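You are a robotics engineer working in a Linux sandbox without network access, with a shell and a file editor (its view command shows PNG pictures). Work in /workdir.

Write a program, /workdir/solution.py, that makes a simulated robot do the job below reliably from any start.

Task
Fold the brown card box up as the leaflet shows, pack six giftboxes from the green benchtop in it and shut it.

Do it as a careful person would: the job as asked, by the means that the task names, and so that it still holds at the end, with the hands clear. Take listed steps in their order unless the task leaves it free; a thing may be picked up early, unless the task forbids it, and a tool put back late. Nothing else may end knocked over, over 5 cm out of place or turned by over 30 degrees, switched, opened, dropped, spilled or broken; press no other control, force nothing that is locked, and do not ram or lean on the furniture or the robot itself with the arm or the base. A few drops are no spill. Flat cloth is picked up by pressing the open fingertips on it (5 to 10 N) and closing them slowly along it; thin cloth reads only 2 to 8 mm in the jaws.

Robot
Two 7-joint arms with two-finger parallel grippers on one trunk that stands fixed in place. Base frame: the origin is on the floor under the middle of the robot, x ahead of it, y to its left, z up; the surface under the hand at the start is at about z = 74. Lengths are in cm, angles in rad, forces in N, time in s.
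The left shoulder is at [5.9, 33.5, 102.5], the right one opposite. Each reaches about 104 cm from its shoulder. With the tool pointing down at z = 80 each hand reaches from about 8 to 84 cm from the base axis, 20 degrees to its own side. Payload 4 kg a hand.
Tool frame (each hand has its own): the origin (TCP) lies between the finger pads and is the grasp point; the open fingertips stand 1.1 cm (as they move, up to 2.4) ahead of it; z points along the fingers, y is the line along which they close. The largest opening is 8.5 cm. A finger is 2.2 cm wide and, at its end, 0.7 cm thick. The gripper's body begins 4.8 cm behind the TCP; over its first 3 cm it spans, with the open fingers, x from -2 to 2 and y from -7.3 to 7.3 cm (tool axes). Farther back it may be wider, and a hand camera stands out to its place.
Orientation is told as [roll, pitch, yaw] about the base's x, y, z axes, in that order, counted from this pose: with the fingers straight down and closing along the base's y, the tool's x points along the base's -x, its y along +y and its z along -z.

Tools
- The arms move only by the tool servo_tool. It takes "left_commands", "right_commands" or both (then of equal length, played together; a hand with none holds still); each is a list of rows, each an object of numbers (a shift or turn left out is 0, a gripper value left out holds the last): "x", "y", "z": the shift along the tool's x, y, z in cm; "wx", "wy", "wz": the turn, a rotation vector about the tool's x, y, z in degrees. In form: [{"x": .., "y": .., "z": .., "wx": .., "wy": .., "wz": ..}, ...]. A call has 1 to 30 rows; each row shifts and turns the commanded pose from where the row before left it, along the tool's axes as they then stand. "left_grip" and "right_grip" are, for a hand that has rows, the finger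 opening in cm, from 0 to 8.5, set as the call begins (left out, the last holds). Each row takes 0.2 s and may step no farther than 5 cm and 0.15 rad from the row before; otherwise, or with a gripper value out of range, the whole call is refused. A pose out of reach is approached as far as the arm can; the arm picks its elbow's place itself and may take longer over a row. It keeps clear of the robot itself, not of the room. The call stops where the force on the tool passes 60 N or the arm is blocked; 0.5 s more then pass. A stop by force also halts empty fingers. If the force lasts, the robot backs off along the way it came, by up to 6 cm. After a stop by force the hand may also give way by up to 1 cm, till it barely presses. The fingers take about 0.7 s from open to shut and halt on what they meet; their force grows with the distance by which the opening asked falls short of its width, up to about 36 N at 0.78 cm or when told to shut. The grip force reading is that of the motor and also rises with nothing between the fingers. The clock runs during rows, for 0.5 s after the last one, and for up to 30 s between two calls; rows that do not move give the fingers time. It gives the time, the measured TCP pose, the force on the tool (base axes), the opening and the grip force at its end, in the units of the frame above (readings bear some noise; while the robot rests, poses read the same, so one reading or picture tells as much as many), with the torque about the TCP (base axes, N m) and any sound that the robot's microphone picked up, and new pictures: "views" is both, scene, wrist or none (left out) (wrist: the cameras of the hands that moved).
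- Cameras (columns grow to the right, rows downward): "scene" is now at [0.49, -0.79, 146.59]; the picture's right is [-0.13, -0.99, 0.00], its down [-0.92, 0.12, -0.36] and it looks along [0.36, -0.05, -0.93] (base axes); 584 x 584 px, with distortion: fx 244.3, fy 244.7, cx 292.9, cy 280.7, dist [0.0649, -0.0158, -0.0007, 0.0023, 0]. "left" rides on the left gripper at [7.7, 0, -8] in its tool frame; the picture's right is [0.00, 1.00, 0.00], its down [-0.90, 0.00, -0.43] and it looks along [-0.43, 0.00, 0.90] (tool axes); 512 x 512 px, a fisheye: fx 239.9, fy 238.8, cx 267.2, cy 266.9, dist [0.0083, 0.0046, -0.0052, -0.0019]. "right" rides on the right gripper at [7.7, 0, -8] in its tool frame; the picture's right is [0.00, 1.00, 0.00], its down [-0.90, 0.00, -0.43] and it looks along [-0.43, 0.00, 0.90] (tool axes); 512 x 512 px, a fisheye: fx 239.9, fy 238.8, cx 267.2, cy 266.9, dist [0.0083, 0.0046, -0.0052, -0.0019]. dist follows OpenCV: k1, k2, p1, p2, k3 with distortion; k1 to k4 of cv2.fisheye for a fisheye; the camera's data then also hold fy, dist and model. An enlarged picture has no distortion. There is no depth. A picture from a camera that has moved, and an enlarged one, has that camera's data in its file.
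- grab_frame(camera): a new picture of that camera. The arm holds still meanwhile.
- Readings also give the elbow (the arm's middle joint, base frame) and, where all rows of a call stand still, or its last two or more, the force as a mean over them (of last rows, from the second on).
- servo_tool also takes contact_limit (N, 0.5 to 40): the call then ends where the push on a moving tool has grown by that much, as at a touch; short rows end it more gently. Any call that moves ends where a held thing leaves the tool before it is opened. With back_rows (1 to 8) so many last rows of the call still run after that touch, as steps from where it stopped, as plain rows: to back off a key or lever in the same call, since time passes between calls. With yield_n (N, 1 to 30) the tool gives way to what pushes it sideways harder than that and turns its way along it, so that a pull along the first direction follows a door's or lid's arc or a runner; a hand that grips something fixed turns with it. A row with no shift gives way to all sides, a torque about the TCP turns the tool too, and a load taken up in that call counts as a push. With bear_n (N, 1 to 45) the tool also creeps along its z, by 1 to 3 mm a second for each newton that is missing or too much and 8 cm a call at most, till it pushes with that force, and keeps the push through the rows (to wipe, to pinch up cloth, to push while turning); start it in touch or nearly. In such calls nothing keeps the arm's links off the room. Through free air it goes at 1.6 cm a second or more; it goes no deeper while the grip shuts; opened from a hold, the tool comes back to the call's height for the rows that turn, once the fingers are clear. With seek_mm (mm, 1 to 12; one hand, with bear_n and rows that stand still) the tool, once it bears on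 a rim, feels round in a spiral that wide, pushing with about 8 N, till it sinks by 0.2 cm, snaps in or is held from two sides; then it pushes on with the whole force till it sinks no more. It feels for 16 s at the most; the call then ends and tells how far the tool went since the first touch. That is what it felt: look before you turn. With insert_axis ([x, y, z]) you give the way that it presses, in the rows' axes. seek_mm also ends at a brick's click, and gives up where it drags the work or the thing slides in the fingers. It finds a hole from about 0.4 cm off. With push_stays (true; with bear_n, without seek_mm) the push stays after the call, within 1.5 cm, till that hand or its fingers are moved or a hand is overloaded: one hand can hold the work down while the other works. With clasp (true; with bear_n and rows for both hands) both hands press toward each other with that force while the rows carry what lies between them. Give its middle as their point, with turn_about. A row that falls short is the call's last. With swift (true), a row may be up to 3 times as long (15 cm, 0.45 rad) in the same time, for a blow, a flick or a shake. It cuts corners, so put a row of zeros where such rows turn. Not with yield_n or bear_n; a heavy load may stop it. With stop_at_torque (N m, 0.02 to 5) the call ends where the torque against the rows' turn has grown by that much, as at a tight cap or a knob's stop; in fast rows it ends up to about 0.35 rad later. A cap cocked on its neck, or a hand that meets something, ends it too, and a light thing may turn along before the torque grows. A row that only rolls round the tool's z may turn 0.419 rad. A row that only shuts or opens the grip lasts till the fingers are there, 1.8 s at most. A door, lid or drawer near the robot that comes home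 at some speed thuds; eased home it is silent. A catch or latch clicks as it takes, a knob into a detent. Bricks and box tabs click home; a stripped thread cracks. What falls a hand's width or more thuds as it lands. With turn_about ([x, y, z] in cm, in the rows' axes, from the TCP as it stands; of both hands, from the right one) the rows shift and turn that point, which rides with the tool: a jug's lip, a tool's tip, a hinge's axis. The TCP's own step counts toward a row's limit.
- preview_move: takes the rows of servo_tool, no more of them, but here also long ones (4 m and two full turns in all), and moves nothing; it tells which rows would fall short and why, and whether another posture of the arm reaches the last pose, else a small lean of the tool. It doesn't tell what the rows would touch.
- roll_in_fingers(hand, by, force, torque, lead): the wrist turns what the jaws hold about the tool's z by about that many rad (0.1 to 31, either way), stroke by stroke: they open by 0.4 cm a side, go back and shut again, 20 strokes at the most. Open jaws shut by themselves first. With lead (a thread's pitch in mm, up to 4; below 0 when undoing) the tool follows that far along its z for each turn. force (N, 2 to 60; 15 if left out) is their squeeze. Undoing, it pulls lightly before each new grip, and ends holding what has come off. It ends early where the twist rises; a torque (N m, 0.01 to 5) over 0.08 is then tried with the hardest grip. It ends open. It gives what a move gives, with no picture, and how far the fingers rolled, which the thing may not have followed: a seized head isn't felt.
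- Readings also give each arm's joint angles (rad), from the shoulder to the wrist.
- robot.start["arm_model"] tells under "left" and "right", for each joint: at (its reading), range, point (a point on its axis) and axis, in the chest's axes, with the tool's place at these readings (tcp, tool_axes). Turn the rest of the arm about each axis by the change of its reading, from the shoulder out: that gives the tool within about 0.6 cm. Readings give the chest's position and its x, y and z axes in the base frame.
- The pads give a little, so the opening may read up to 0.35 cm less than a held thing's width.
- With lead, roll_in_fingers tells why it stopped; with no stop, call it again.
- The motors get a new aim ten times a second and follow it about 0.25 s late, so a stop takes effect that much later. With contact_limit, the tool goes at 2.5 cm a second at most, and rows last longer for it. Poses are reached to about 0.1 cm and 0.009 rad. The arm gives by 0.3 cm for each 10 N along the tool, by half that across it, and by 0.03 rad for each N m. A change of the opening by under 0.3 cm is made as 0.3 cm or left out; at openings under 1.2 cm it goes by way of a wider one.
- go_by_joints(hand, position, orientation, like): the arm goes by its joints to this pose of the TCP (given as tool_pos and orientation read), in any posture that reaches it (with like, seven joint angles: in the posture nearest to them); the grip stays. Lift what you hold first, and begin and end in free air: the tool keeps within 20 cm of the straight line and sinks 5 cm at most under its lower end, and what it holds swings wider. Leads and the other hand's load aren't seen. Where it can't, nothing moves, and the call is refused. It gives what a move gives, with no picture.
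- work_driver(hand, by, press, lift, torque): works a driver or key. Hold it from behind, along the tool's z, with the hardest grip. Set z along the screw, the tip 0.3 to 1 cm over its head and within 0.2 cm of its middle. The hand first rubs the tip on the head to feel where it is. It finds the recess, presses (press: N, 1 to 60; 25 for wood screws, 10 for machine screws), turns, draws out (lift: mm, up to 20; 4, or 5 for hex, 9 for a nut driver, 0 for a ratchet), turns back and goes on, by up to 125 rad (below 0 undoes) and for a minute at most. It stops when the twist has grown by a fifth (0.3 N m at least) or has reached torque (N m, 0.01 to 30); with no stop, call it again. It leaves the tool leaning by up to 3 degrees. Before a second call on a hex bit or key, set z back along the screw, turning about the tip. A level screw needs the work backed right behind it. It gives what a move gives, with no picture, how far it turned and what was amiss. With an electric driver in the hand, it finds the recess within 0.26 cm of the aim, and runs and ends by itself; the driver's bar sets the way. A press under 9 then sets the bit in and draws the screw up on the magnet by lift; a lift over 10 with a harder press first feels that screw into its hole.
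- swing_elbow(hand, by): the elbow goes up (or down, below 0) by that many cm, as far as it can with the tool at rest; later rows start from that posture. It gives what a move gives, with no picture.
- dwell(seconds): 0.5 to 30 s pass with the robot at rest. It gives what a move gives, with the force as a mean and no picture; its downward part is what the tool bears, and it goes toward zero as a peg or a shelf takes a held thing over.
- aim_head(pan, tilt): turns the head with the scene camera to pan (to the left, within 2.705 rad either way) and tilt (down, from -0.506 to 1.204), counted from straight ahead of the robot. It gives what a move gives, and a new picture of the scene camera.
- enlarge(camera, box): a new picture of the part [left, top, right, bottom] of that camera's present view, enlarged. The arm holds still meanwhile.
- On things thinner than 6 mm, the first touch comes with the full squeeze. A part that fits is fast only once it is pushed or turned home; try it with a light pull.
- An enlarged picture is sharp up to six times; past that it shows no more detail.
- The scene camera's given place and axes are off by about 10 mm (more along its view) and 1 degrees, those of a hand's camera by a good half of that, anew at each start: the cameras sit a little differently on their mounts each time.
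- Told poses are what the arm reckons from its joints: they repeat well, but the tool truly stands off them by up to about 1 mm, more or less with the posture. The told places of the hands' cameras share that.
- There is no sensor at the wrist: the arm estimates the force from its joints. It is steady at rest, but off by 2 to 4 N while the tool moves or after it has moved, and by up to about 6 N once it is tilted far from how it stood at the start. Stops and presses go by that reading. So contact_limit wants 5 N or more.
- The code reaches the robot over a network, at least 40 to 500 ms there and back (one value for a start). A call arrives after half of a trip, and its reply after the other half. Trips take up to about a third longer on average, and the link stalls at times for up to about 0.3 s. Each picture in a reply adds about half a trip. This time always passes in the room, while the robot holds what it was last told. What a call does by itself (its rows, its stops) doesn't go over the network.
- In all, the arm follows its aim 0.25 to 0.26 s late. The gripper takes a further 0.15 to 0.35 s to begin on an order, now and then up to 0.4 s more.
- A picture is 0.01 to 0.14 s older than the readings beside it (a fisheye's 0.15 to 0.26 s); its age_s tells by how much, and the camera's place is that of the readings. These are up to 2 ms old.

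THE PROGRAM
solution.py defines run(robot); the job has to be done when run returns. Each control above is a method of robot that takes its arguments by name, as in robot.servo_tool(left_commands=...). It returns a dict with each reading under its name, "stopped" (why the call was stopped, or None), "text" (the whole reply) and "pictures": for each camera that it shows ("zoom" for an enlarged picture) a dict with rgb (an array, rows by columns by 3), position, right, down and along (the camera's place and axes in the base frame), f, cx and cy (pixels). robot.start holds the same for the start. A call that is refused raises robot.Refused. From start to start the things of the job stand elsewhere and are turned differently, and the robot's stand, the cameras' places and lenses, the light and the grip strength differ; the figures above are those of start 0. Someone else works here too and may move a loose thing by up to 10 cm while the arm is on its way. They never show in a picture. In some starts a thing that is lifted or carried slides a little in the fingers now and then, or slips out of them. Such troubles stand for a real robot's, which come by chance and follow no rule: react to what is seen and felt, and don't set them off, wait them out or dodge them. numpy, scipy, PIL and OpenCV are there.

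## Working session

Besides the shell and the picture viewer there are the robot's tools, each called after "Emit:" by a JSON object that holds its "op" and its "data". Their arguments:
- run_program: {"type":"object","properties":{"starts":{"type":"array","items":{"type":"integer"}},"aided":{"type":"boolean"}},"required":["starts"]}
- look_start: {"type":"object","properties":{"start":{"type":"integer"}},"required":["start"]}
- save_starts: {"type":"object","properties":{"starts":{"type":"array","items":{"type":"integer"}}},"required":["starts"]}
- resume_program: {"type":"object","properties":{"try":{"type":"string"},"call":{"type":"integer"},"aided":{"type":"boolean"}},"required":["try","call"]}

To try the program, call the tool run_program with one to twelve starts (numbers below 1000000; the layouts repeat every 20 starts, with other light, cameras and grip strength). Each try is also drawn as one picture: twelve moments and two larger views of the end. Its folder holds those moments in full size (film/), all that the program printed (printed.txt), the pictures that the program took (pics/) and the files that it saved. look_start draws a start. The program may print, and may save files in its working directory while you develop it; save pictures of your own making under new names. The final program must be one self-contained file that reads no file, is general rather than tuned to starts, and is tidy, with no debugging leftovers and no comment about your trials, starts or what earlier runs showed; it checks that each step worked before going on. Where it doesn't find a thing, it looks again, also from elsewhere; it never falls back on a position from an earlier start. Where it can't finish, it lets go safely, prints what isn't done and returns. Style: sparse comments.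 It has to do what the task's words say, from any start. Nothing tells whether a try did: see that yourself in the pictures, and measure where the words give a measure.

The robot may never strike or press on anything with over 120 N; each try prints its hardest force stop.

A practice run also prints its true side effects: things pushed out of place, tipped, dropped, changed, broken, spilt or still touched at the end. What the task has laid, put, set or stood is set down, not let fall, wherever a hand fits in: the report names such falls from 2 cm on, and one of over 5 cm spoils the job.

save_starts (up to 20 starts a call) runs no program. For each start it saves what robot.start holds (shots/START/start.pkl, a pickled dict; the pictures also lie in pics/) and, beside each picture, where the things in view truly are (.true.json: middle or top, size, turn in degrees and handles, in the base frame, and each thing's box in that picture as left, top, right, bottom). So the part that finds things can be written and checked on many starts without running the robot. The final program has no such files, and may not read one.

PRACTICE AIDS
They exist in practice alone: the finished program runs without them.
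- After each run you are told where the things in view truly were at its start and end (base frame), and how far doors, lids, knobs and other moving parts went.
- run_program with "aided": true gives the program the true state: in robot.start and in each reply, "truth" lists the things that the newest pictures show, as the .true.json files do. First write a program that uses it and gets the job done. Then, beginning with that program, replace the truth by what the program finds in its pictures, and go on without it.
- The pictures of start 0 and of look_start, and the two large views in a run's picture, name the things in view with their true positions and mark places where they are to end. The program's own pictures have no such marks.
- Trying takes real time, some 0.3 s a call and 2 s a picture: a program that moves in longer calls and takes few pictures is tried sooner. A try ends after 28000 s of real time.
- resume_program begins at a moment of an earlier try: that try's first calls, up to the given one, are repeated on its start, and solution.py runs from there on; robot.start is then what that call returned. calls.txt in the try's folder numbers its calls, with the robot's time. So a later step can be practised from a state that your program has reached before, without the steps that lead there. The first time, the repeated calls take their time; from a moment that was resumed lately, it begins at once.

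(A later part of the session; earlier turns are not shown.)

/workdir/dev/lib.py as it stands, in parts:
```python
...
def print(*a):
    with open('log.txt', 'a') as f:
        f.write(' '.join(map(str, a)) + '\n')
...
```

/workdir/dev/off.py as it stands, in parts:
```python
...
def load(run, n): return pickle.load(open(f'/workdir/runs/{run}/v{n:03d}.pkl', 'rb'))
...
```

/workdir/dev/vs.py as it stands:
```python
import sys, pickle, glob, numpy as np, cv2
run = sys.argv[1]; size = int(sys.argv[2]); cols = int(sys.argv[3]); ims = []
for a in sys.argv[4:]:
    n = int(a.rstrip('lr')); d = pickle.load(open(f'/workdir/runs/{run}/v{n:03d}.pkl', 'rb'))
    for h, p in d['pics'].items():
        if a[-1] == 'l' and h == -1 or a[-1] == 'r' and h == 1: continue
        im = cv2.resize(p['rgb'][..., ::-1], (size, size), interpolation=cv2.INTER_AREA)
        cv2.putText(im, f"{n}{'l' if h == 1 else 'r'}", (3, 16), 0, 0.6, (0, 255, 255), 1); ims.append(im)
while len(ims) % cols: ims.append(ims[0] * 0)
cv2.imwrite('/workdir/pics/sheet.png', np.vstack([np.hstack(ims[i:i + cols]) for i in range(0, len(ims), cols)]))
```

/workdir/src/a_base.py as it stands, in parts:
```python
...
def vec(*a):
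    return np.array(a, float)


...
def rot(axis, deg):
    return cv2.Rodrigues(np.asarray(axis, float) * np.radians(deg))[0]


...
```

```bash
cd /workdir && ls runs | tail -12; ls runs/041_start1 | head -80 | tr '\n' ' '; cat dev/t5.py dev/t6.py; python3 -c "
import pickle
d=pickle.load(open('shots/3/start.pkl','rb'))
print(d.keys())
print(d['pictures'].keys(), d['pictures']['left'].keys())
"; cat runs/041_start13/log.txt | cut -c1-200; nproc; free -g
```

```text
036_start0
036_start1
036_start2
036_start3
037_start0
038_start0
039_start0
040_start0
041_start1
041_start13
041_start17
041_start3
calls.txt film film.png log.txt moves.txt pics printed.txt solution.py state0.pkl state1.pkl state10.pkl state11.pkl state12.pkl state2.pkl state3.pkl state4.pkl state5.pkl state6.pkl state7.pkl state8.pkl state9.pkl v003.pkl v006.pkl v009.pkl v016.pkl v027.pkl v035.pkl v046.pkl v056.pkl v064.pkl v074.pkl v078.pkl v088.pkl v095.pkl v119.pkl v129.pkl v136.pkl v147.pkl v155.pkl v166.pkl v170.pkl v178.pkl v188.pkl v191.pkl v193.pkl v195.pkl v201.pkl from off import *
for run, cal, ns in [('041_start17', 0, (3, 193, 205, 253)), ('041_start3', 0, (3, 191, 223)), ('036_start2', 0, (3,)), ('040_start0', '038_start0', (217, 313))]:
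    ds = [load(cal or run, n) for n in (3, 6, 9)]; st = fresh(); st.update({k: ds[0]['true'][k] for k in ('x', 'y', 'yaw')})
    st = fit([s for d in ds for s in shots_of(d)], st, box_slabs, {**POSE, **MOUNT[1], **MOUNT[-1]})
    for n in ns:
        try: d = load(run, n)
        except OSError: continue
        sh = shots_of(d); b = {**st, **d['true']}; t0 = time.time(); gs = spot_gifts(sh, b)
        T = {tuple(g['centre'][:2]): g['yaw'] for g in d['gifts']}; o = []
        for g, filled, rim in gs:
            p = min(T, key=lambda p: np.hypot(p[0] - g['x'], p[1] - g['y'])); e = np.hypot(p[0] - g['x'], p[1] - g['y'])
            o.append((f"{e:.2f},{(g['yaw'] - T[p] + 45) % 90 - 45:+.0f}" if e < 2 else f"X({g['x']:.0f},{g['y']:.0f})") + f" {filled:.2f}/{rim:.2f}")
        print(run, n, len(T), f'{time.time()-t0:.1f}s', ' | '.join(o))
from off import *
o = []
for k in range(20):
    s = pickle.load(open(f'/workdir/shots/{k}/start.pkl', 'rb'))
    T = [t for f in glob.glob(f'/workdir/shots/{k}/pics/*.true.json') for t in (lambda j: j if isinstance(j, list) else j['things'])(json.load(open(f)))]
    b = [t for t in T if t['name'] == 'brown card box'][0]
    sh = [Shot(h, s['pictures'][NAME[h]]) for h in BOTH]; t0 = time.time()
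    f = locate(sh, {**fresh(), 'x': 46}, (), 27, range(-48, 49, 6))
    o.append(f"{k}: {f['x']-b['centre'][0]:+.1f} {f['y']-b['centre'][1]:+.1f} {f['yaw']-b['yaw']-90:+.0f} {overlap(sh, f, box_slabs)[1]:.2f}")
print(' | '.join(o), time.time() - t0)
# gripper outline
d = load('040_start0', 221); s = shots_of(d)[0]; p, R = d['tools'][1]; st = fresh()
ds = [load('038_start0', n) for n in (3, 6, 9)]; st.update({k: ds[0]['true'][k] for k in ('x', 'y', 'yaw')})
st = fit([x for e in ds for x in shots_of(e)], st, box_slabs, {**POSE, **MOUNT[1], **MOUNT[-1]})
y = np.arange(-9, 9, 0.05)
for back in (0.3, 0.6, 1, 2, 3, 4, 5, 6, 7, 8):
    row = []
    for x in (1.1, 1.9):
        P = p + np.c_[np.full(len(y), x), y, np.full(len(y), tip_length(5.3) - back)] @ R.T
        px = s.project(P, st); dark = (sample(s.picture['rgb'].max(2).astype(float), px) < 60) & (np.hypot(*(px - 267).T) < 265)
        row.append((round(y[dark].min(), 2), round(y[dark].max(), 2)) if dark.any() else None)
    print(back, [tuple(map(float, r)) if r else None for r in row])
dict_keys(['stopped', 'text', 't', 'left_tool_pos', 'left_orientation', 'left_force', 'left_ft_torque', 'left_width', 'left_gripper_force', 'left_joint angles', 'left_elbow', 'right_tool_pos', 'right_orientation', 'right_force', 'right_ft_torque', 'right_width', 'right_gripper_force', 'right_joint angles', 'right_elbow', 'chest position', 'chest axes', 'head pan, tilt', 'pictures', 'arm_model'])
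dict_keys(['scene', 'right', 'left']) dict_keys(['position', 'right', 'down', 'along', 'f', 'cx', 'cy', 'fy', 'dist', 'model', 'age_s', 'rgb'])
-- step 0 at call 0
-- step 1 at call 9
[16] look   
[27] look   S:89/0 EB:-22/0 
-- step 2 at call 27
[35] look   S:89/? EF:-22/? EB:-22/0 
[46] look   S:89/88 EF:-22/? EB:-22/-20 
-- step 3 at call 46
[56] look   S:89/84 EF:-22/? EB:-22/88 
-- step 4 at call 56
[64] look   S:89/84 EF:?/89 EB:-22/88 
[74] look   S:?/84 EF:90/89 EB:89/88 
-- step 5 at call 74
[78] look   S:84/84 EF:?/89 EB:89/88 
   lift_front (40.0 12.0) room 6.5
[88] look   S:89/89 EF:89/88 EB:89/88 
-- step 6 at call 88
   lock_front (1.0 -24.0 -8.0) room 4.4
[95] look   S:89/89 EF:?/88 EB:89/88 F:38/?/? 
   [112] lock_front: heard: click, click
[117] look moved (-0.3 -0.2) 0  S:89/89 EF:90/90 EB:89/88 
-- step 7 at call 117
   raise_back (25.0 -12.0 1.0) room 4.4
[127] look  tilt 43 S:90/90 EF:90/90 EB:88/88 
-- step 8 at call 127
[134] look  tilt 44 S:90/? EB:88/88 B:44/0/0 
[145] look  tilt 44 S:90/? EB:88/88 B:44/0/0 W:93/0 
-- step 9 at call 145
[153] look  tilt 43 S:90/90 EB:88/88 B:43/0/0 W:93/? 
[164] look  tilt 43 S:?/89 EB:88/88 B:43/0/0 W:93/94 
-- step 10 at call 164
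[168] look  tilt 43 S:90/89 EF:90/90 EB:88/88 W:93/94 
   lower_tray (12.5 -1.0) room 3.9
[176] look   S:90/90 EB:88/88 W:93/94 
-- step 11 at call 176
[186] look moved (-0.9 0.2) 0  S:90/90 EB:88/88 B:?/0/50 W:93/94 
-- step 12 at call 186
[189] look   S:90/90 EB:88/88 B:?/0/50 W:93/94 
   [200] pack_one: stopped in row 8 (left hand): the force on the tool changed by as much as was asked; the commanded pose now lies on the row's line, as far along as the tool got
CRASH ['pack:564', 'pack_one:553', 'move:162', 'd_play:718', 'play:149', 'check:159'] Blocked("stopped in row 8 (left hand): the force on the tool changed by as much as was asked; the commanded pose n
2
               total        used        free      shared  buff/cache   available
Mem:               3           0           3           0           0           3
Swap:              0           0           0
```

View /workdir/runs/040_start0/film.png

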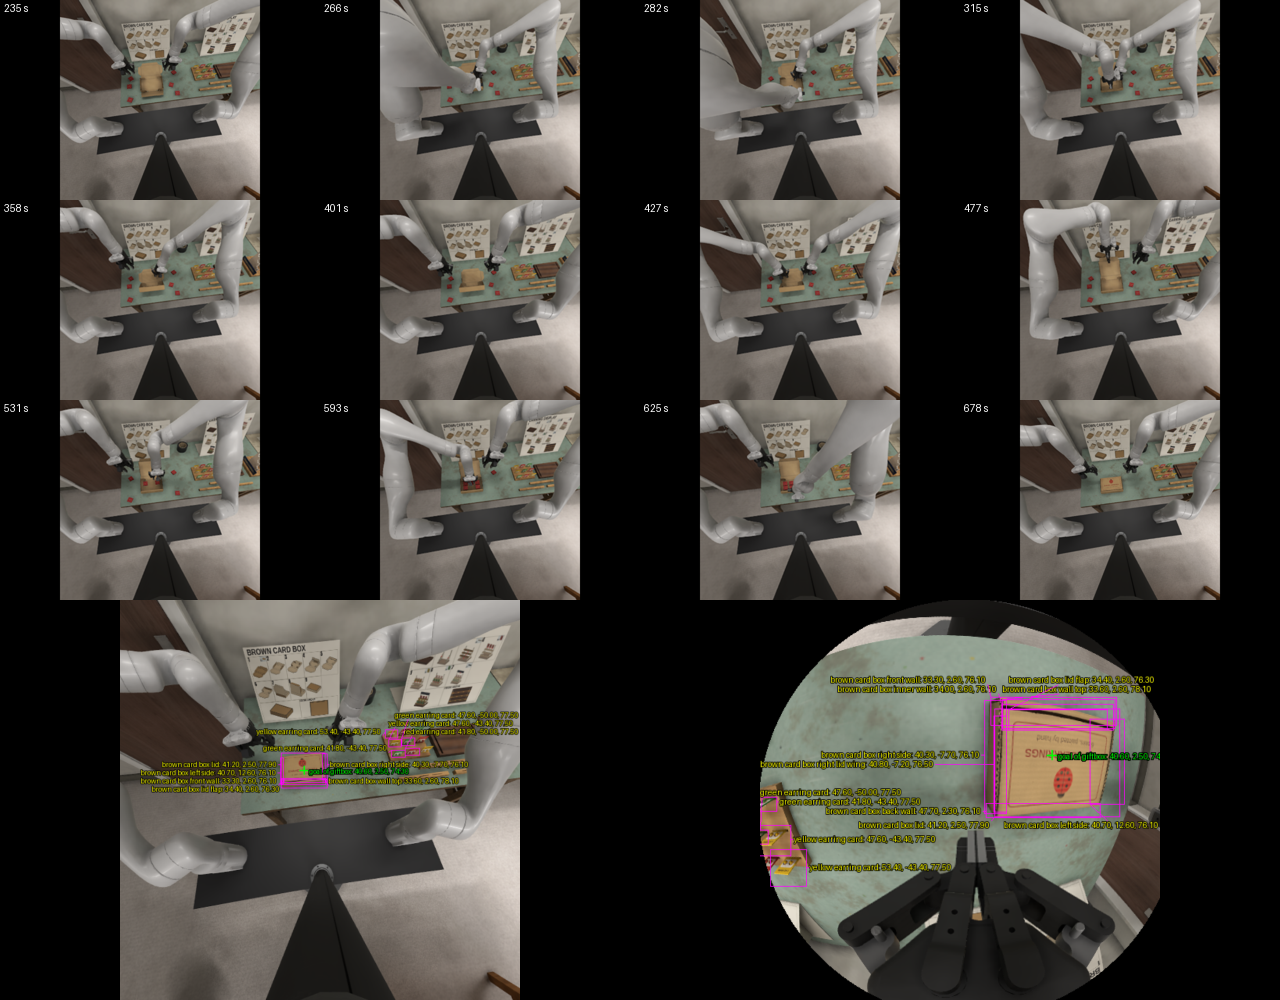

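```bash
cd /workdir/dev && cat > t7.py <<'E'
from off import *
import glob
LAYS={}
for k in range(20):
    s = pickle.load(open(f'/workdir/shots/{k}/start.pkl', 'rb'))
    T = [t for f in glob.glob(f'/workdir/shots/{k}/pics/*.true.json') for t in (lambda j: j if isinstance(j, list) else j['things'])(json.load(open(f)))]
    b = [t for t in T if t['name'] == 'brown card box'][0]
    G = {tuple(t['centre'][:2]): t['yaw'] for t in T if t['name']=='giftbox'}
    yaw=b['yaw']+90
    gs=[(*(vec(x-b['centre'][0],y-b['centre'][1],0)@rot(Z,yaw))[:2],(a-yaw+45)%90-45) for (x,y),a in G.items()]
    LAYS[k]=dict(x=b['centre'][0],y=b['centre'][1],yaw=yaw,gifts=[(*p,a) for p,a in G.items()])
    print(k, f"({b['centre'][0]:.0f},{b['centre'][1]:.0f},{yaw:.0f})", ' '.join(f'({u:.0f},{v:.0f},{a:.0f})' for u,v,a in sorted(gs,key=lambda g:g[1])))
pickle.dump(LAYS,open('lays.pkl','wb'))
print(s['arm_model']['left']['range'], s['arm_model']['right']['range'])
E
python3 t7.py; cat arm.py | head -60; grep -h "joints allow" -r ../runs/041_start1/calls.txt | head -2; sed -n 1,3p ../runs/041_start1/calls.txt | cut -c1-300
```

```text
0 (42,3,-1) (11,-24,28) (-12,-24,-5) (-3,-19,-25) (8,19,30) (-14,20,-24) (-0,21,1)
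1 (38,-3,16) (-4,-30,21) (6,-20,-31) (-19,-18,11) (16,19,-7) (5,22,-8) (-1,24,5)
2 (44,9,-3) (-2,-22,-12) (6,-21,21) (14,-18,4) (19,22,42) (-9,24,-5) (1,27,-7)
3 (52,-7,-11) (11,-24,7) (-2,-19,-9) (13,-17,14) (13,18,6) (-17,20,4) (-7,21,33)
4 (48,-3,-6) (0,-22,2) (-11,-21,-19) (12,-19,-11) (11,18,8) (-3,22,27) (-14,22,-5)
5 (39,-1,21) (9,-24,-32) (-6,-21,33) (-15,-19,-9) (22,17,9) (14,22,-16) (4,28,-4)
6 (38,7,-21) (2,-25,39) (19,-24,26) (11,-18,-2) (-16,17,35) (-3,20,44) (5,25,6)
7 (43,9,10) (-4,-30,-27) (-12,-23,-23) (14,-20,-26) (0,21,-4) (-11,22,-34) (10,22,7)
8 (49,-4,6) (-9,-20,-31) (5,-20,22) (-16,-18,2) (-5,20,-7) (2,25,-41) (10,27,-27)
9 (56,6,-4) (-11,-25,-5) (1,-23,-4) (14,-18,5) (-18,18,-20) (-4,24,-3) (8,24,18)
10 (36,-8,10) (6,-23,-42) (-2,-21,-26) (-10,-20,-22) (-8,18,-15) (24,21,-30) (5,25,-28)
11 (49,-8,11) (-12,-25,-41) (6,-21,7) (-3,-19,3) (15,20,-16) (8,22,-16) (-0,24,-20)
12 (50,3,-15) (4,-28,28) (-5,-25,-43) (12,-21,20) (-1,20,9) (-11,22,-2) (11,25,39)
13 (38,0,6) (-12,-22,15) (18,-22,27) (-1,-20,-22) (13,23,5) (-5,25,-42) (3,26,-7)
14 (54,8,-9) (4,-21,-2) (-8,-19,1) (14,-18,-10) (-10,18,-6) (4,19,-6) (-16,25,-27)
15 (51,4,-20) (12,-22,31) (2,-21,22) (18,-18,9) (-17,19,27) (-10,20,29) (11,21,17)
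16 (38,6,-11) (12,-20,29) (3,-20,19) (-6,-19,7) (-8,22,21) (-16,23,19) (-3,30,-5)
17 (38,0,-10) (2,-24,24) (-10,-19,7) (18,-17,-12) (-17,16,-15) (17,19,-3) (-9,19,29)
18 (47,-13,27) (-12,-18,-26) (16,-17,-8) (-21,-13,37) (-2,21,-11) (18,21,-24) (8,22,6)
19 (35,-9,-13) (5,-27,0) (-4,-20,-35) (10,-18,1) (-15,18,42) (-7,19,-45) (4,21,-42)
[[-3.05433, 3.05433], [-2.19911, 2.19911], [-3.05433, 3.05433], [0.03491, 2.53073], [-3.05433, 3.05433], [-2.04204, 2.04204], [-3.05433, 3.05433]] [[-3.05433, 3.05433], [-2.19911, 2.19911], [-3.05433, 3.05433], [0.03491, 2.53073], [-3.05433, 3.05433], [-2.04204, 2.04204], [-3.05433, 3.05433]]
import numpy as np, pickle
from scipy.spatial.transform import Rotation as Rot
class Arm:
    def __init__(s, start, hand):
        m = start['arm_model'][hand]
        s.m = m
        s.q0, s.P, s.A, s.rng = (np.array(m[k], float) for k in ('at', 'point', 'axis', 'range'))
        s.A /= np.linalg.norm(s.A, axis=1)[:, None]
        s.tcp = np.array(m['tcp'], float); s.R0 = np.array(m['tool_axes'], float).T
        s.c = np.array(start['chest position'], float)
    def fk(s, q):
        R, t = np.eye(3), np.zeros(3); P, A = [], []
        for i in range(7):
            P.append(R @ s.P[i] + t); A.append(R @ s.A[i])
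            Q = Rot.from_rotvec(s.A[i] * (q[i] - s.q0[i])).as_matrix()
            t = t + R @ (s.P[i] - Q @ s.P[i]); R = R @ Q
        p = R @ s.tcp + t; P = np.array(P); A = np.array(A)
        return p + s.c, R @ s.R0, np.r_[np.cross(A, p - P).T, A.T], P + s.c
1 2.0 s servo_tool
2 2.4 s grab_frame
3 2.9 s grab_frame
```

```bash
cd /workdir && python3 dev/vs.py 041_start17 500 3 3 6 193
```

```text
(no output)
```

View /workdir/pics/sheet.png

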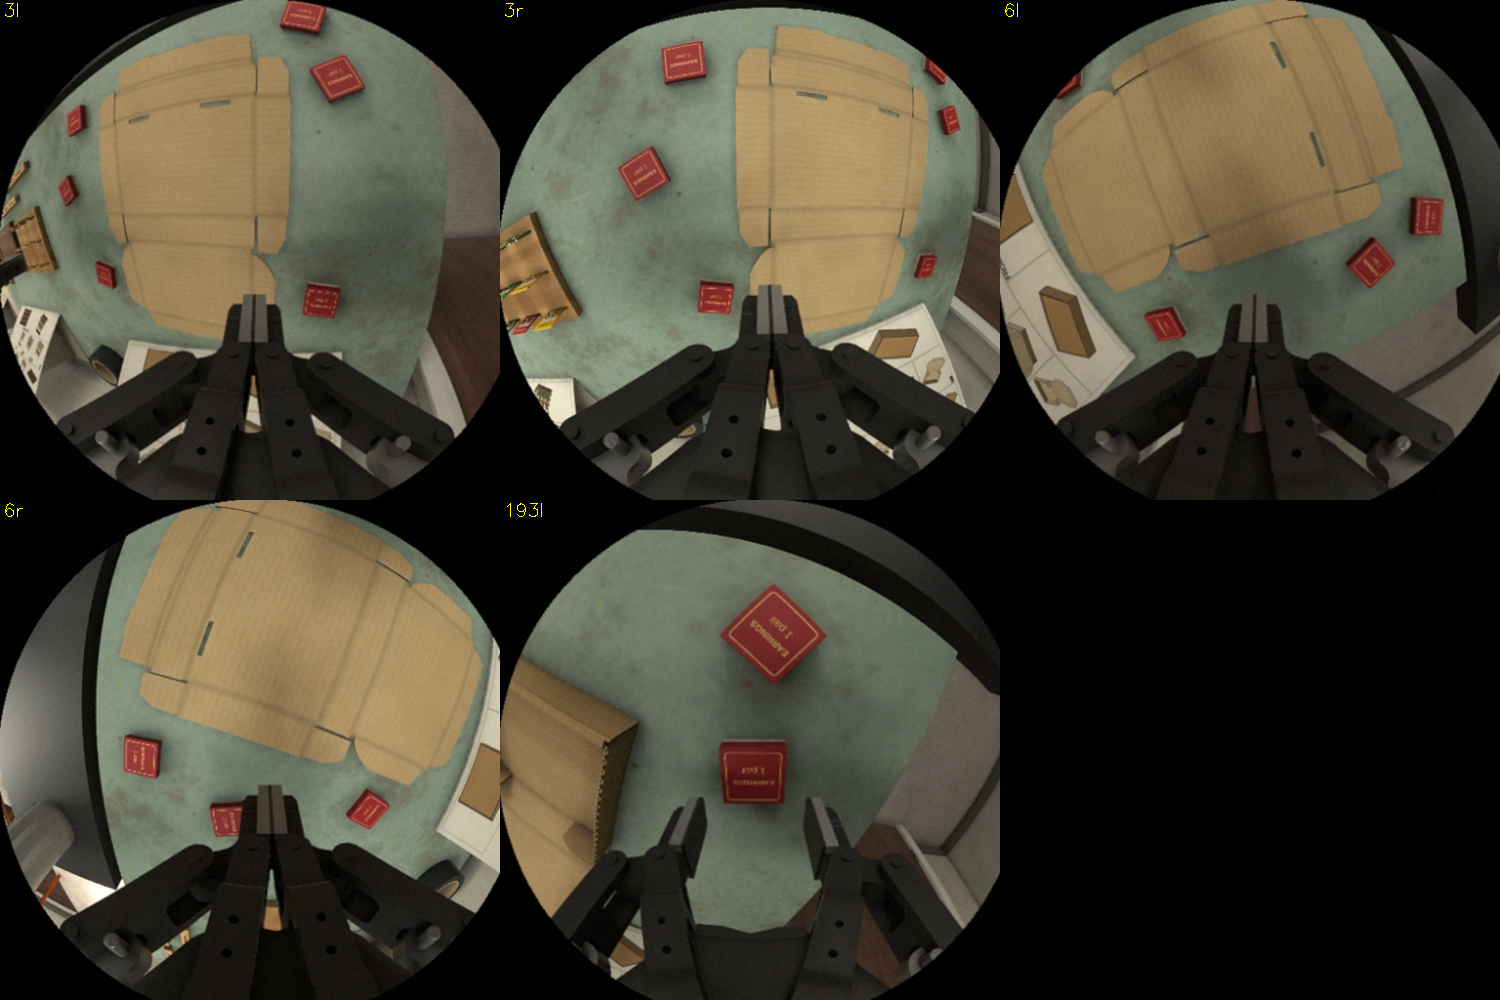

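```bash
cd /workdir && grep -rh "joints allow\|preview\|fall short\|fell short" runs/*/log.txt runs/*/printed.txt 2>/dev/null | cut -c1-400 | sort | uniq | head -8; cat dev/reach.py | head -40; head -3 runs/041_start17/moves.txt; grep -n "survey" runs/04*/moves.txt runs/03[678]*/moves.txt| tail -30 | cut -c1-200
```

```text
    raise Blocked(self.reply['stopped'] or 'a hand fell short')
<run_path>.Blocked: a hand fell short
CRASH ['lock_front:456', 'park:234', 'd_play:724', 'play:149', 'check:159'] Blocked('a hand fell short')
['t: 298.4'] ["left joints allow a turn about the tool's z of"]
['t: 300.2', 'heard: click, click'] ["left joints allow a turn about the tool's z of", 'heard']
['t: 301.8'] ["left joints allow a turn about the tool's z of"]
['t: 303.4'] ["left joints allow a turn about the tool's z of"]
['t: 305.0'] ["left joints allow a turn about the tool's z of"]
import sys; sys.path.insert(0,'/workdir/dev')
import numpy as np, itertools
from lib import rot,cs,V,DOWN,tip_len,X,Y,Z
from builtins import print
LAY=[(42.2,2.9,-1),(38.3,-2.6,16),(44.3,9.2,-3),(51.9,-7.4,-11),(48.1,-3.3,-6),(39.4,-1.3,21),(38.1,7,-21),(43,8.8,10),(49.4,-4.4,6),(55.6,6.5,-4),(35.6,-7.8,10),(49,-8.2,11),(50.3,2.7,-15),(37.5,0,6),(53.5,8,-9),(51,4.5,-20),(38.1,6,-11),(38.5,0,-10),(47.1,-13.1,27),(35.1,-9,-13)]
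def margins(sg,p,R):
    S=V(5.9,33.5*sg,102.5); w=p-31*R[:,2]; d=np.linalg.norm(w-S); e=(w-S)/d
    a=np.clip((42.1**2-31.4**2+d*d)/(2*d),-42,42); r=np.sqrt(42.1**2-a*a)
    up=Z-e*e[2]; up/=np.linalg.norm(up); sd=np.cross(e,up)
    bend=min(np.arccos(np.clip((w-(S+a*e+r*(np.cos(f)*up+np.sin(f)*sd)))@R[:,2]/31.4,-1,1)) for f in (-.5,0,.5))
    return d-24.3,72.5-d,(2.04-bend)*25,min(np.hypot(*w[:2]),np.hypot(*(p-15*R[:,2])[:2])-3)-12
def aim(fwd=0,side=0,yaw=0): return rot(X,-side)@rot(Y,-fwd)@rot(Z,yaw)@DOWN
def M(lay,poses):
    B=rot(Z,lay[2]); o=V(lay[0],lay[1],74)
    m=np.array([margins(sg,o+B@V(*t)-2.4*(B@R)[:,2],B@R) for sg,t,R in poses])
    return m.min(),'nfbm'[np.unravel_index(m.argmin(),m.shape)[1]]
def best(lay,f,opts,want=4):
    r=[(M(lay,f(*o)),o) for o in opts]
    ok=[x for x in r if x[0][0]>=want]
    (m,k),o=ok[0] if ok else max(r,key=lambda x:x[0][0])
    return f'{m:4.1f}{k}{o}'.replace(' ','')
def side(sg): return lambda u,p:[(sg,(u,sg*15.6,.4),aim(p,20*sg)),(sg,(u,sg*13,2.5),aim(p,30*sg)),(sg,(u,sg*15.3,0),aim(p)),(sg,(u,sg*7.3,2),aim(p,20*sg)),(-sg,(u,-sg*4,0),aim(p,-20*sg))]
def ear(sg): return lambda s:[(sg,(su*u,sg*v,.6),aim(0,-sg*max(s,t))) for su in (1,-1) for u,v,t in ((10,12.8,0),(9,8,0),(4,7.5,8))]
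def tiltp(su,a,lean,sh,up,deep=1.3):
    piv=V(su*7.15,0,.125); Q=rot(Y,su*a)
    return [(sg,piv+Q@(V(up,sg*10.15,deep)-piv)+V(sh,0,0),Q@aim(su*lean)) for sg in (1,-1)]
def down(lean,sh): return sum([tiltp(-1,a,lean,sh*a/72,0) for a in (0,25,50,72)],[])
def back(lean,sh,up): return sum([tiltp(1,a,lean,sh*min(1,a/50),up) for a in (0,25,50,70,88)],[])
def front(sg,l0,s): return [(sg,t,aim(l,s*sg,90*sg)) for t,l in (((-16.5,0,2.6),l0),((-12.8,0,4),min(25,l0+8)),((-8.3,0,7),25),((-11.3,0,5),30),((-6.5,0,1),0))]+[(-sg,(4,-3*sg,0),aim(-15,-20*sg))]
def wing(sh): return sum([[(sg,(17.5+sh,sg*14,0),aim()),(sg,(17.5+sh,sg*7,2),aim(0,10*sg)),(-sg,(17.5+sh,-sg*3,0),aim(0,-20*sg))] for sg in (1,-1)],[])
def flap(sg,sh,s): return [(sg,(20+sh,0,12),rot(Y,-t)@aim(0,s*sg,90*sg)) for t in (0,52)]
def shut(sg,sh,f): return [(-sg,(-7.8+sh,-1.5*sg,4),aim(f,-12*sg)),(-sg,(-11.5+sh,-3*sg,11),aim(12,-20*sg)),(sg,(23.5+sh,sg,8.3),aim(0,25*sg)),(sg,(-2+sh,sg,9.5),aim(-5,25*sg)),(sg,(10+sh,-3*sg,3),aim())]
if __name__=='__main__':
  for k,L in enumerate(LAY):
    so=[(0,0),(3,0),(3,-10),(-3,0),(-3,10)]
    print(k,L,'side',best(L,side(1),so),best(L,side(-1),so),'ear',best(L,ear(1),[(0,),(8,),(14,)]),best(L,ear(-1),[(0,),(8,),(14,)]),
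      'down',best(L,down,[(l,s) for l in (30,20,40,10,50) for s in (8,4,0,12)]),'front',best(L,front,[(sg,l,s) for l in (25,15,5) for s in (0,-8,8) for sg in (1,-1)]),
      'back',best(L,back,[(l,s,u) for s in (-8,-12,-16,-20) for l in (35,45,25,15) for u in (1,4)]),'wing',best(L,wing,[(-8,),(-12,),(-16,)]),
      'flap',best(L,flap,[(sg,sh,s) for sh in (0,-4,-7) for s in (0,15) for sg in (1,-1)]),'shut',best(L,shut,[(sg,sh,f) for sh in (0,-4,-7) for f in (20,12) for sg in (1,-1)]))
[1] survey:629 l (7.98 13.97 16.03) d(0.0 0.0 -0.0) F(-2 0 -2) w0.00 | r (7.94 -14.05 16.00) d(0.1 0.0 -0.0) F(-1 -1 0) w0.00 
[4] survey:629 l (1.98 13.01 13.02) d(0.0 -0.0 -0.0) F(-0 -1 -2) w0.00 | r (2.00 -13.03 12.99) d(0.0 0.0 0.0) F(0 -2 0) w0.00 
[7] survey:629 l (10.01 14.00 13.03) d(-0.0 0.0 -0.0) F(-0 -1 -2) w0.00 | r (10.04 -14.05 13.06) d(-0.0 0.1 -0.1) F(-0 0 1) w0.00 
runs/041_start1/moves.txt:1:[1] survey:629 l (7.98 14.06 15.94) d(0.0 -0.1 0.1) F(1 1 0) w0.00 | r (7.94 -14.03 16.05) d(0.1 0.0 -0.1) F(1 1 -1) w0.00 
runs/041_start1/moves.txt:2:[4] survey:629 l (1.99 13.06 12.97) d(0.0 -0.1 0.0) F(1 2 0) w0.00 | r (2.02 -13.07 13.00) d(-0.0 0.1 0.0) F(1 1 1) w0.00 
runs/041_start1/moves.txt:3:[7] survey:629 l (10.05 14.01 13.08) d(-0.0 -0.0 -0.1) F(-2 2 2) w0.00 | r (10.04 -14.04 13.00) d(-0.0 0.0 0.0) F(0 2 -1) w0.00 
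runs/041_start13/moves.txt:1:[1] survey:629 l (7.97 14.03 16.00) d(0.0 -0.0 -0.0) F(0 -0 1) w0.00 | r (7.99 -14.00 16.03) d(0.0 0.0 -0.0) F(-1 -1 -0) w0.00 
runs/041_start13/moves.txt:2:[4] survey:629 l (2.02 13.04 13.00) d(-0.0 -0.0 0.0) F(1 2 -1) w0.00 | r (2.02 -12.98 12.96) d(-0.0 -0.0 0.0) F(1 -1 0) w0.00 
runs/041_start13/moves.txt:3:[7] survey:629 l (9.98 13.98 13.06) d(0.0 0.0 -0.1) F(-1 -0 -0) w0.00 | r (10.02 -14.04 12.97) d(-0.0 0.0 0.0) F(1 1 2) w0.00 
runs/041_start17/moves.txt:1:[1] survey:629 l (7.98 13.97 16.03) d(0.0 0.0 -0.0) F(-2 0 -2) w0.00 | r (7.94 -14.05 16.00) d(0.1 0.0 -0.0) F(-1 -1 0) w0.00 
runs/041_start17/moves.txt:2:[4] survey:629 l (1.98 13.01 13.02) d(0.0 -0.0 -0.0) F(-0 -1 -2) w0.00 | r (2.00 -13.03 12.99) d(0.0 0.0 0.0) F(0 -2 0) w0.00 
runs/041_start17/moves.txt:3:[7] survey:629 l (10.01 14.00 13.03) d(-0.0 0.0 -0.0) F(-0 -1 -2) w0.00 | r (10.04 -14.05 13.06) d(-0.0 0.1 -0.1) F(-0 0 1) w0.00 
runs/041_start3/moves.txt:1:[1] survey:629 l (8.02 13.98 15.98) d(-0.0 0.0 0.0) F(-2 -0 -1) w0.00 | r (7.96 -14.05 15.91) d(0.0 0.1 0.1) F(1 0 0) w0.00 
runs/041_start3/moves.txt:2:[4] survey:629 l (1.99 13.01 13.04) d(0.0 -0.0 -0.0) F(-1 -2 -0) w0.00 | r (2.00 -13.00 13.01) d(0.0 0.0 -0.0) F(0 -1 1) w0.00 
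runs/041_start3/moves.txt:3:[7] survey:629 l (10.05 14.02 13.05) d(-0.1 -0.0 -0.1) F(-2 -1 -1) w0.00 | r (9.96 -14.08 12.99) d(0.0 0.1 0.0) F(2 -0 -2) w0.00 
runs/036_start0/moves.txt:1:[1] survey:617 l (7.99 13.91 16.00) d(0.0 0.1 -0.0) F(1 1 0) w0.00 | r (7.99 -14.04 16.10) d(0.0 0.0 -0.1) F(1 -1 2) w0.00 
runs/036_start0/moves.txt:2:[4] survey:617 l (2.00 13.00 13.04) d(-0.0 -0.0 -0.0) F(1 1 0) w0.00 | r (2.06 -13.02 13.04) d(-0.1 0.0 -0.0) F(1 0 0) w0.00 
runs/036_start0/moves.txt:3:[7] survey:617 l (10.09 14.03 13.07) d(-0.1 -0.0 -0.1) F(1 -1 -1) w0.00 | r (10.06 -14.01 13.11) d(-0.1 0.0 -0.1) F(1 1 1) w0.00 
runs/036_start1/moves.txt:1:[1] survey:617 l (7.98 14.06 15.94) d(0.0 -0.1 0.1) F(1 1 0) w0.00 | r (7.94 -14.03 16.05) d(0.1 0.0 -0.1) F(1 1 -1) w0.00 
runs/036_start1/moves.txt:2:[4] survey:617 l (2.00 12.99 12.99) d(0.0 0.0 0.0) F(2 2 -0) w0.00 | r (1.96 -13.05 12.99) d(0.0 0.0 0.0) F(1 1 1) w0.00 
runs/036_start1/moves.txt:3:[7] survey:617 l (10.04 14.00 13.05) d(-0.0 0.0 -0.0) F(-2 2 2) w0.00 | r (9.99 -14.03 13.03) d(0.0 0.0 -0.0) F(0 1 -0) w0.00 
runs/036_start2/moves.txt:1:[1] survey:617 l (8.02 13.89 15.96) d(-0.0 0.1 0.0) F(2 1 -0) w0.00 | r (7.99 -14.02 16.06) d(0.0 0.0 -0.1) F(1 -2 2) w0.00 
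runs/036_start2/moves.txt:2:[4] survey:617 l (2.02 12.98 12.97) d(-0.0 0.0 0.0) F(-1 0 1) w0.00 | r (2.00 -13.01 13.02) d(0.0 0.0 -0.0) F(2 1 -2) w0.00 
runs/036_start2/moves.txt:3:[7] survey:617 l (10.00 13.97 13.00) d(-0.0 0.0 -0.0) F(1 2 1) w0.00 | r (9.99 -14.01 13.04) d(0.0 0.0 -0.0) F(-0 2 0) w0.00 
runs/036_start3/moves.txt:1:[1] survey:617 l (7.98 13.98 15.96) d(0.0 0.0 0.0) F(-2 -0 -1) w0.00 | r (7.95 -14.05 15.95) d(0.1 0.1 0.1) F(2 1 0) w0.00 
runs/036_start3/moves.txt:2:[4] survey:617 l (1.98 12.97 13.10) d(0.0 0.0 -0.1) F(-1 -2 -0) w0.00 | r (1.94 -13.06 12.95) d(0.1 0.1 0.1) F(0 -2 2) w0.00 
runs/036_start3/moves.txt:3:[7] survey:617 l (10.00 14.02 13.09) d(0.0 -0.0 -0.1) F(-2 -2 -1) w0.00 | r (9.95 -14.00 13.03) d(0.1 0.0 -0.0) F(1 0 -2) w0.00 
runs/037_start0/moves.txt:1:[1] survey:617 l (7.99 13.91 16.00) d(0.0 0.1 -0.0) F(1 1 0) w0.00 | r (7.99 -14.04 16.10) d(0.0 0.0 -0.1) F(1 -1 2) w0.00 
runs/037_start0/moves.txt:2:[4] survey:617 l (2.00 13.00 13.04) d(-0.0 -0.0 -0.0) F(1 1 0) w0.00 | r (2.06 -13.02 13.04) d(-0.1 0.0 -0.0) F(1 0 0) w0.00 
runs/037_start0/moves.txt:3:[7] survey:617 l (10.00 14.03 13.08) d(0.0 -0.0 -0.1) F(0 -1 1) w0.00 | r (10.03 -14.01 13.07) d(-0.0 0.0 -0.1) F(0 1 1) w0.00 
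runs/038_start0/moves.txt:1:[1] survey:632 l (7.93 13.96 15.99) d(0.1 0.0 0.0) F(1 1 -0) w0.00 | r (7.98 -14.00 16.03) d(0.0 0.0 -0.0) F(1 -1 2) w0.00 
runs/038_start0/moves.txt:2:[4] survey:632 l (2.04 13.01 13.04) d(-0.0 -0.0 -0.0) F(1 0 -0) w0.00 | r (1.98 -13.00 13.00) d(0.0 -0.0 0.0) F(0 -0 0) w0.00 
runs/038_start0/moves.txt:3:[7] survey:632 l (10.05 14.00 13.11) d(-0.0 -0.0 -0.1) F(0 -0 1) w0.00 | r (10.00 -14.02 13.07) d(0.0 0.0 -0.1) F(0 1 1) w0.00 
```

```bash
cd /workdir
for s in 3 13; do echo == $s; grep "lock_front" runs/041_start$s/moves.txt | cut -c1-130; done; grep -A12 "step 6" runs/041_start3/log.txt | cut -c1-160
cd dev; cat > t8.py <<'E'
from off import *
for k in range(20):
    T = [t for f in glob.glob(f'/workdir/shots/{k}/pics/*.true.json') for t in (lambda j: j if isinstance(j, list) else j['things'])(json.load(open(f)))]
    G = np.array(list({tuple(t['centre'][:2]) for t in T if t['name']=='giftbox'}))
    O = {(t['name'],*t['centre']) for t in T if 'centre' in t and t['name']!='giftbox' and 'card box' not in t['name'] and 'goal' not in t['name']}
    d = sorted((round(np.hypot(*(G-o[1:3]).T).min(),1), o[0][:14], o[3]) for o in O)
    print(k, d[:1], end=' | ')
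print({o[0] for o in O})
E
python3 t8.py
```

```text
== 3
[96] lock_front:426 l (-16.50 0.13 2.35) d(0.0 -0.1 0.2) F(0 -1 1) w0.00 
[97] lock_front:427 l (-8.58 -0.02 7.52) d(-0.0 0.0 0.2) F(-2 -1 0) w0.00 
[98] lock_front:428 l (-4.18 0.01 4.44) d(-0.4 -0.0 -0.3) F(-1 -1 7) w0.00 
[100] lock_front:430 l (-10.40 0.09 9.40) d(-0.1 -0.1 0.1) F(0 -3 0) w0.00 
[101] lock_front:432 l (-11.69 0.10 5.35) d(-0.1 -0.1 0.2) F(0 -2 2) w4.20 
[102] lock_front:433 l (-5.58 0.04 3.30) d(-0.1 -0.0 -0.1) F(-3 -1 5) w4.24 
[103] lock_front:434 l (-5.47 -0.01 2.43) d(-0.2 0.0 -0.1) F(-3 -1 6) w4.28 
[105] lock_front:435 l (-5.54 -0.02 2.56) d(-0.3 0.0 -0.3) F(0 0 6) w3.31 
[107] lock_front:437 l (-5.92 -0.09 1.14) d(-0.1 0.1 -0.5) F(1 -1 6) w2.56 
[108] lock_front:440 l (-6.12 -0.09 0.97) d(-0.2 0.1 -0.3) F(3 -2 4) w2.23 
[109] lock_front:440 l (-6.15 -0.07 0.98) d(-0.5 0.1 -0.3) F(7 -2 3) w2.16 
[110] lock_front:440 l (-6.20 -0.06 1.01) d(-0.7 0.1 -0.2) F(10 -3 0) w2.11 
[111] lock_front:442 l (-6.23 -0.06 0.96) d(-0.5 0.1 -0.2) F(7 -3 1) w2.11 
[112] lock_front:443 l (-6.85 -0.04 7.04) d(0.0 0.0 -0.0) F(-1 -2 -2) w2.52 
[113] lock_front:446 l (-6.53 -0.03 4.76) d(0.0 0.0 0.0) F(-0 -2 2) w0.00 
[114] lock_front:447 l (-6.29 -0.02 4.15) d(-0.2 0.0 -1.3) F(-3 3 23) w0.00 
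[115] lock_front:448 l (-6.55 -0.05 8.06) d(0.1 0.0 -0.1) F(-0 -2 -1) w0.00 
== 13
[96] lock_front:426 l (-17.02 0.17 2.51) d(0.0 -0.2 0.1) F(0 0 1) w0.00 
[97] lock_front:427 l (-8.56 0.05 7.64) d(-0.1 -0.1 0.0) F(-3 1 -1) w0.00 
[98] lock_front:428 l (-4.32 0.03 4.42) d(-0.3 -0.0 -0.2) F(1 1 6) w0.00 
[100] lock_front:430 l (-10.59 0.06 9.42) d(0.1 -0.1 0.1) F(-0 -0 -1) w0.00 
[101] lock_front:432 l (-11.94 0.08 5.73) d(-0.0 -0.1 0.1) F(-1 2 1) w4.19 
[102] lock_front:433 l (-5.67 0.03 3.29) d(0.0 -0.0 -0.0) F(-5 -0 5) w4.19 
[103] lock_front:434 l (-5.58 -0.01 2.38) d(-0.1 0.0 -0.1) F(-3 -1 5) w4.19 
[104] lock_front:435 l (-5.64 -0.08 2.51) d(-0.2 0.1 -0.2) F(-1 -1 6) w3.37 
[105] lock_front:437 l (-5.96 0.03 0.81) d(-0.1 -0.0 -0.2) F(-2 1 8) w2.75 
[106] lock_front:440 l (-6.28 0.04 0.73) d(-0.1 -0.0 -0.1) F(1 1 5) w2.23 
[107] lock_front:440 l (-6.46 0.02 0.69) d(-0.2 -0.0 0.0) F(-0 0 4) w1.76 
[108] lock_front:440 l (-6.84 0.04 0.79) d(-0.0 -0.0 0.0) F(-0 1 2) w0.92 
[109] lock_front:442 l (-6.66 0.07 0.67) d(-0.0 -0.1 0.1) F(-0 0 0) w1.37 
[110] lock_front:443 l (-6.73 0.10 6.86) d(-0.1 -0.1 0.1) F(-1 2 -1) w2.56 
[111] lock_front:446 l (-6.52 0.04 4.62) d(0.0 -0.0 0.2) F(-1 1 1) w0.00 
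[112] lock_front:447 l (-5.79 -0.12 3.64) d(-0.7 0.1 -0.8) F(7 2 20) w0.00 click, click
[113] lock_front:448 l (-6.52 0.14 7.92) d(0.0 -0.1 0.1) F(-0 0 -2) w0.00 
-- step 6 at call 88
[95] look   S:87/89 EF:?/87 EB:87/89 F:36/?/? 
[119] look moved (-0.3 -0.1) 0  S:87/89 EF:89/88 EB:87/89 
-- step 7 at call 119
   raise_back (45.0 -19.0 1.0) room 4.4
[129] look moved (0.6 -0.1) 0 tilt 40 S:87/89 EF:89/88 EB:87/88 
-- step 8 at call 129
[136] look  tilt 40 S:87/? EB:87/88 B:40/0/0 
[147] look  tilt 40 S:87/? EB:87/88 B:40/0/0 W:93/0 
-- step 9 at call 147
[155] look  tilt 40 S:?/89 EF:?/88 EB:87/? B:40/0/0 W:93/0 
[166] look  tilt 39 S:?/89 EF:?/88 EB:87/? B:40/0/0 W:93/94 
-- step 10 at call 166
0 [] | 1 [] | 2 [(np.float64(22.0), 'yellow earring', 77.5)] | 3 [] | 4 [(np.float64(18.4), 'green earring ', 77.5)] | 5 [] | 6 [] | 7 [(np.float64(17.4), 'yellow earring', 77.5)] | 8 [(np.float64(18.2), 'green earring ', 77.5)] | 9 [(np.float64(22.2), 'yellow earring', 77.5)] | 10 [(np.float64(19.0), 'yellow earring', 77.5)] | 11 [(np.float64(21.2), 'green earring ', 77.5)] | 12 [(np.float64(19.0), 'green earring ', 77.5)] | 13 [] | 14 [(np.float64(20.4), 'green earring ', 77.5)] | 15 [] | 16 [] | 17 [(np.float64(20.7), 'yellow earring', 77.5)] | 18 [(np.float64(19.1), 'green earring ', 77.5)] | 19 [(np.float64(17.5), 'green earring ', 77.5)] | {'card holder', 'red earring card', 'green earring card', 'yellow earring card'}
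```

```bash
cd /workdir && ls runs/041_start1/pics | head -6; ls runs/041_start1/pics | wc -l; cat runs/041_start1/pics/$(ls runs/041_start1/pics | grep json | head -1) | head -c 600; echo; du -sh runs; df -h . | tail -1; grep "pack_one" runs/040_start0/moves.txt | head -10 | cut -c1-120
```

```text
000_left.json
000_left.png
000_right.json
000_right.png
000_scene.json
000_scene.png
84
{"position": [43.65, 17.74, 106.43], "right": [-0.0021, 1.0, 0.0003], "down": [0.9031, 0.0018, 0.4293], "along": [0.4293, 0.0012, -0.9031], "f": 239.9, "cx": 267.2, "cy": 266.9, "fy": 238.8, "dist": [0.0083, 0.0046, -0.0052, -0.0019], "model": "fisheye", "age_s": 0.214}
870M	runs
/dev/vda        252G  2.4G   79G   3% /
[220] pack_one:548 l (1.27 21.30 4.99) d(0.1 -0.1 0.0) F(-0 -1 1) w5.28 
[222] pack_one:550 l (1.33 21.29 2.33) d(0.0 -0.1 -0.0) F(0 1 0) w5.28 
[223] pack_one:551 l (1.37 21.33 0.42) d(-0.0 -0.1 -0.1) F(-0 -0 -0) w5.28 
[224] pack_one:552 l (1.39 21.33 0.38) d(-0.1 -0.1 -0.0) F(1 -0 -0) w4.16 
[225] pack_one:554 l (1.36 21.33 5.11) d(-0.0 -0.1 -0.1) F(1 -0 -1) w4.16 
[226] pack_one:555 l (2.51 5.76 4.99) d(0.1 -0.1 0.0) F(0 0 -0) w4.16 
[228] pack_one:557 l (2.58 5.78 0.63) d(0.0 -0.1 0.0) F(0 -0 1) w4.16 
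[229] pack_one:558 l (2.61 5.82 6.96) d(-0.0 -0.1 0.0) F(0 1 -1) w4.80 
[236] pack_one:548 r (-1.66 -19.05 4.81) d(0.1 0.1 0.2) F(-1 -2 -0) w5.28 
[238] pack_one:550 r (-1.65 -19.09 2.18) d(0.1 0.2 0.1) F(-1 -0 0) w5.28 
```

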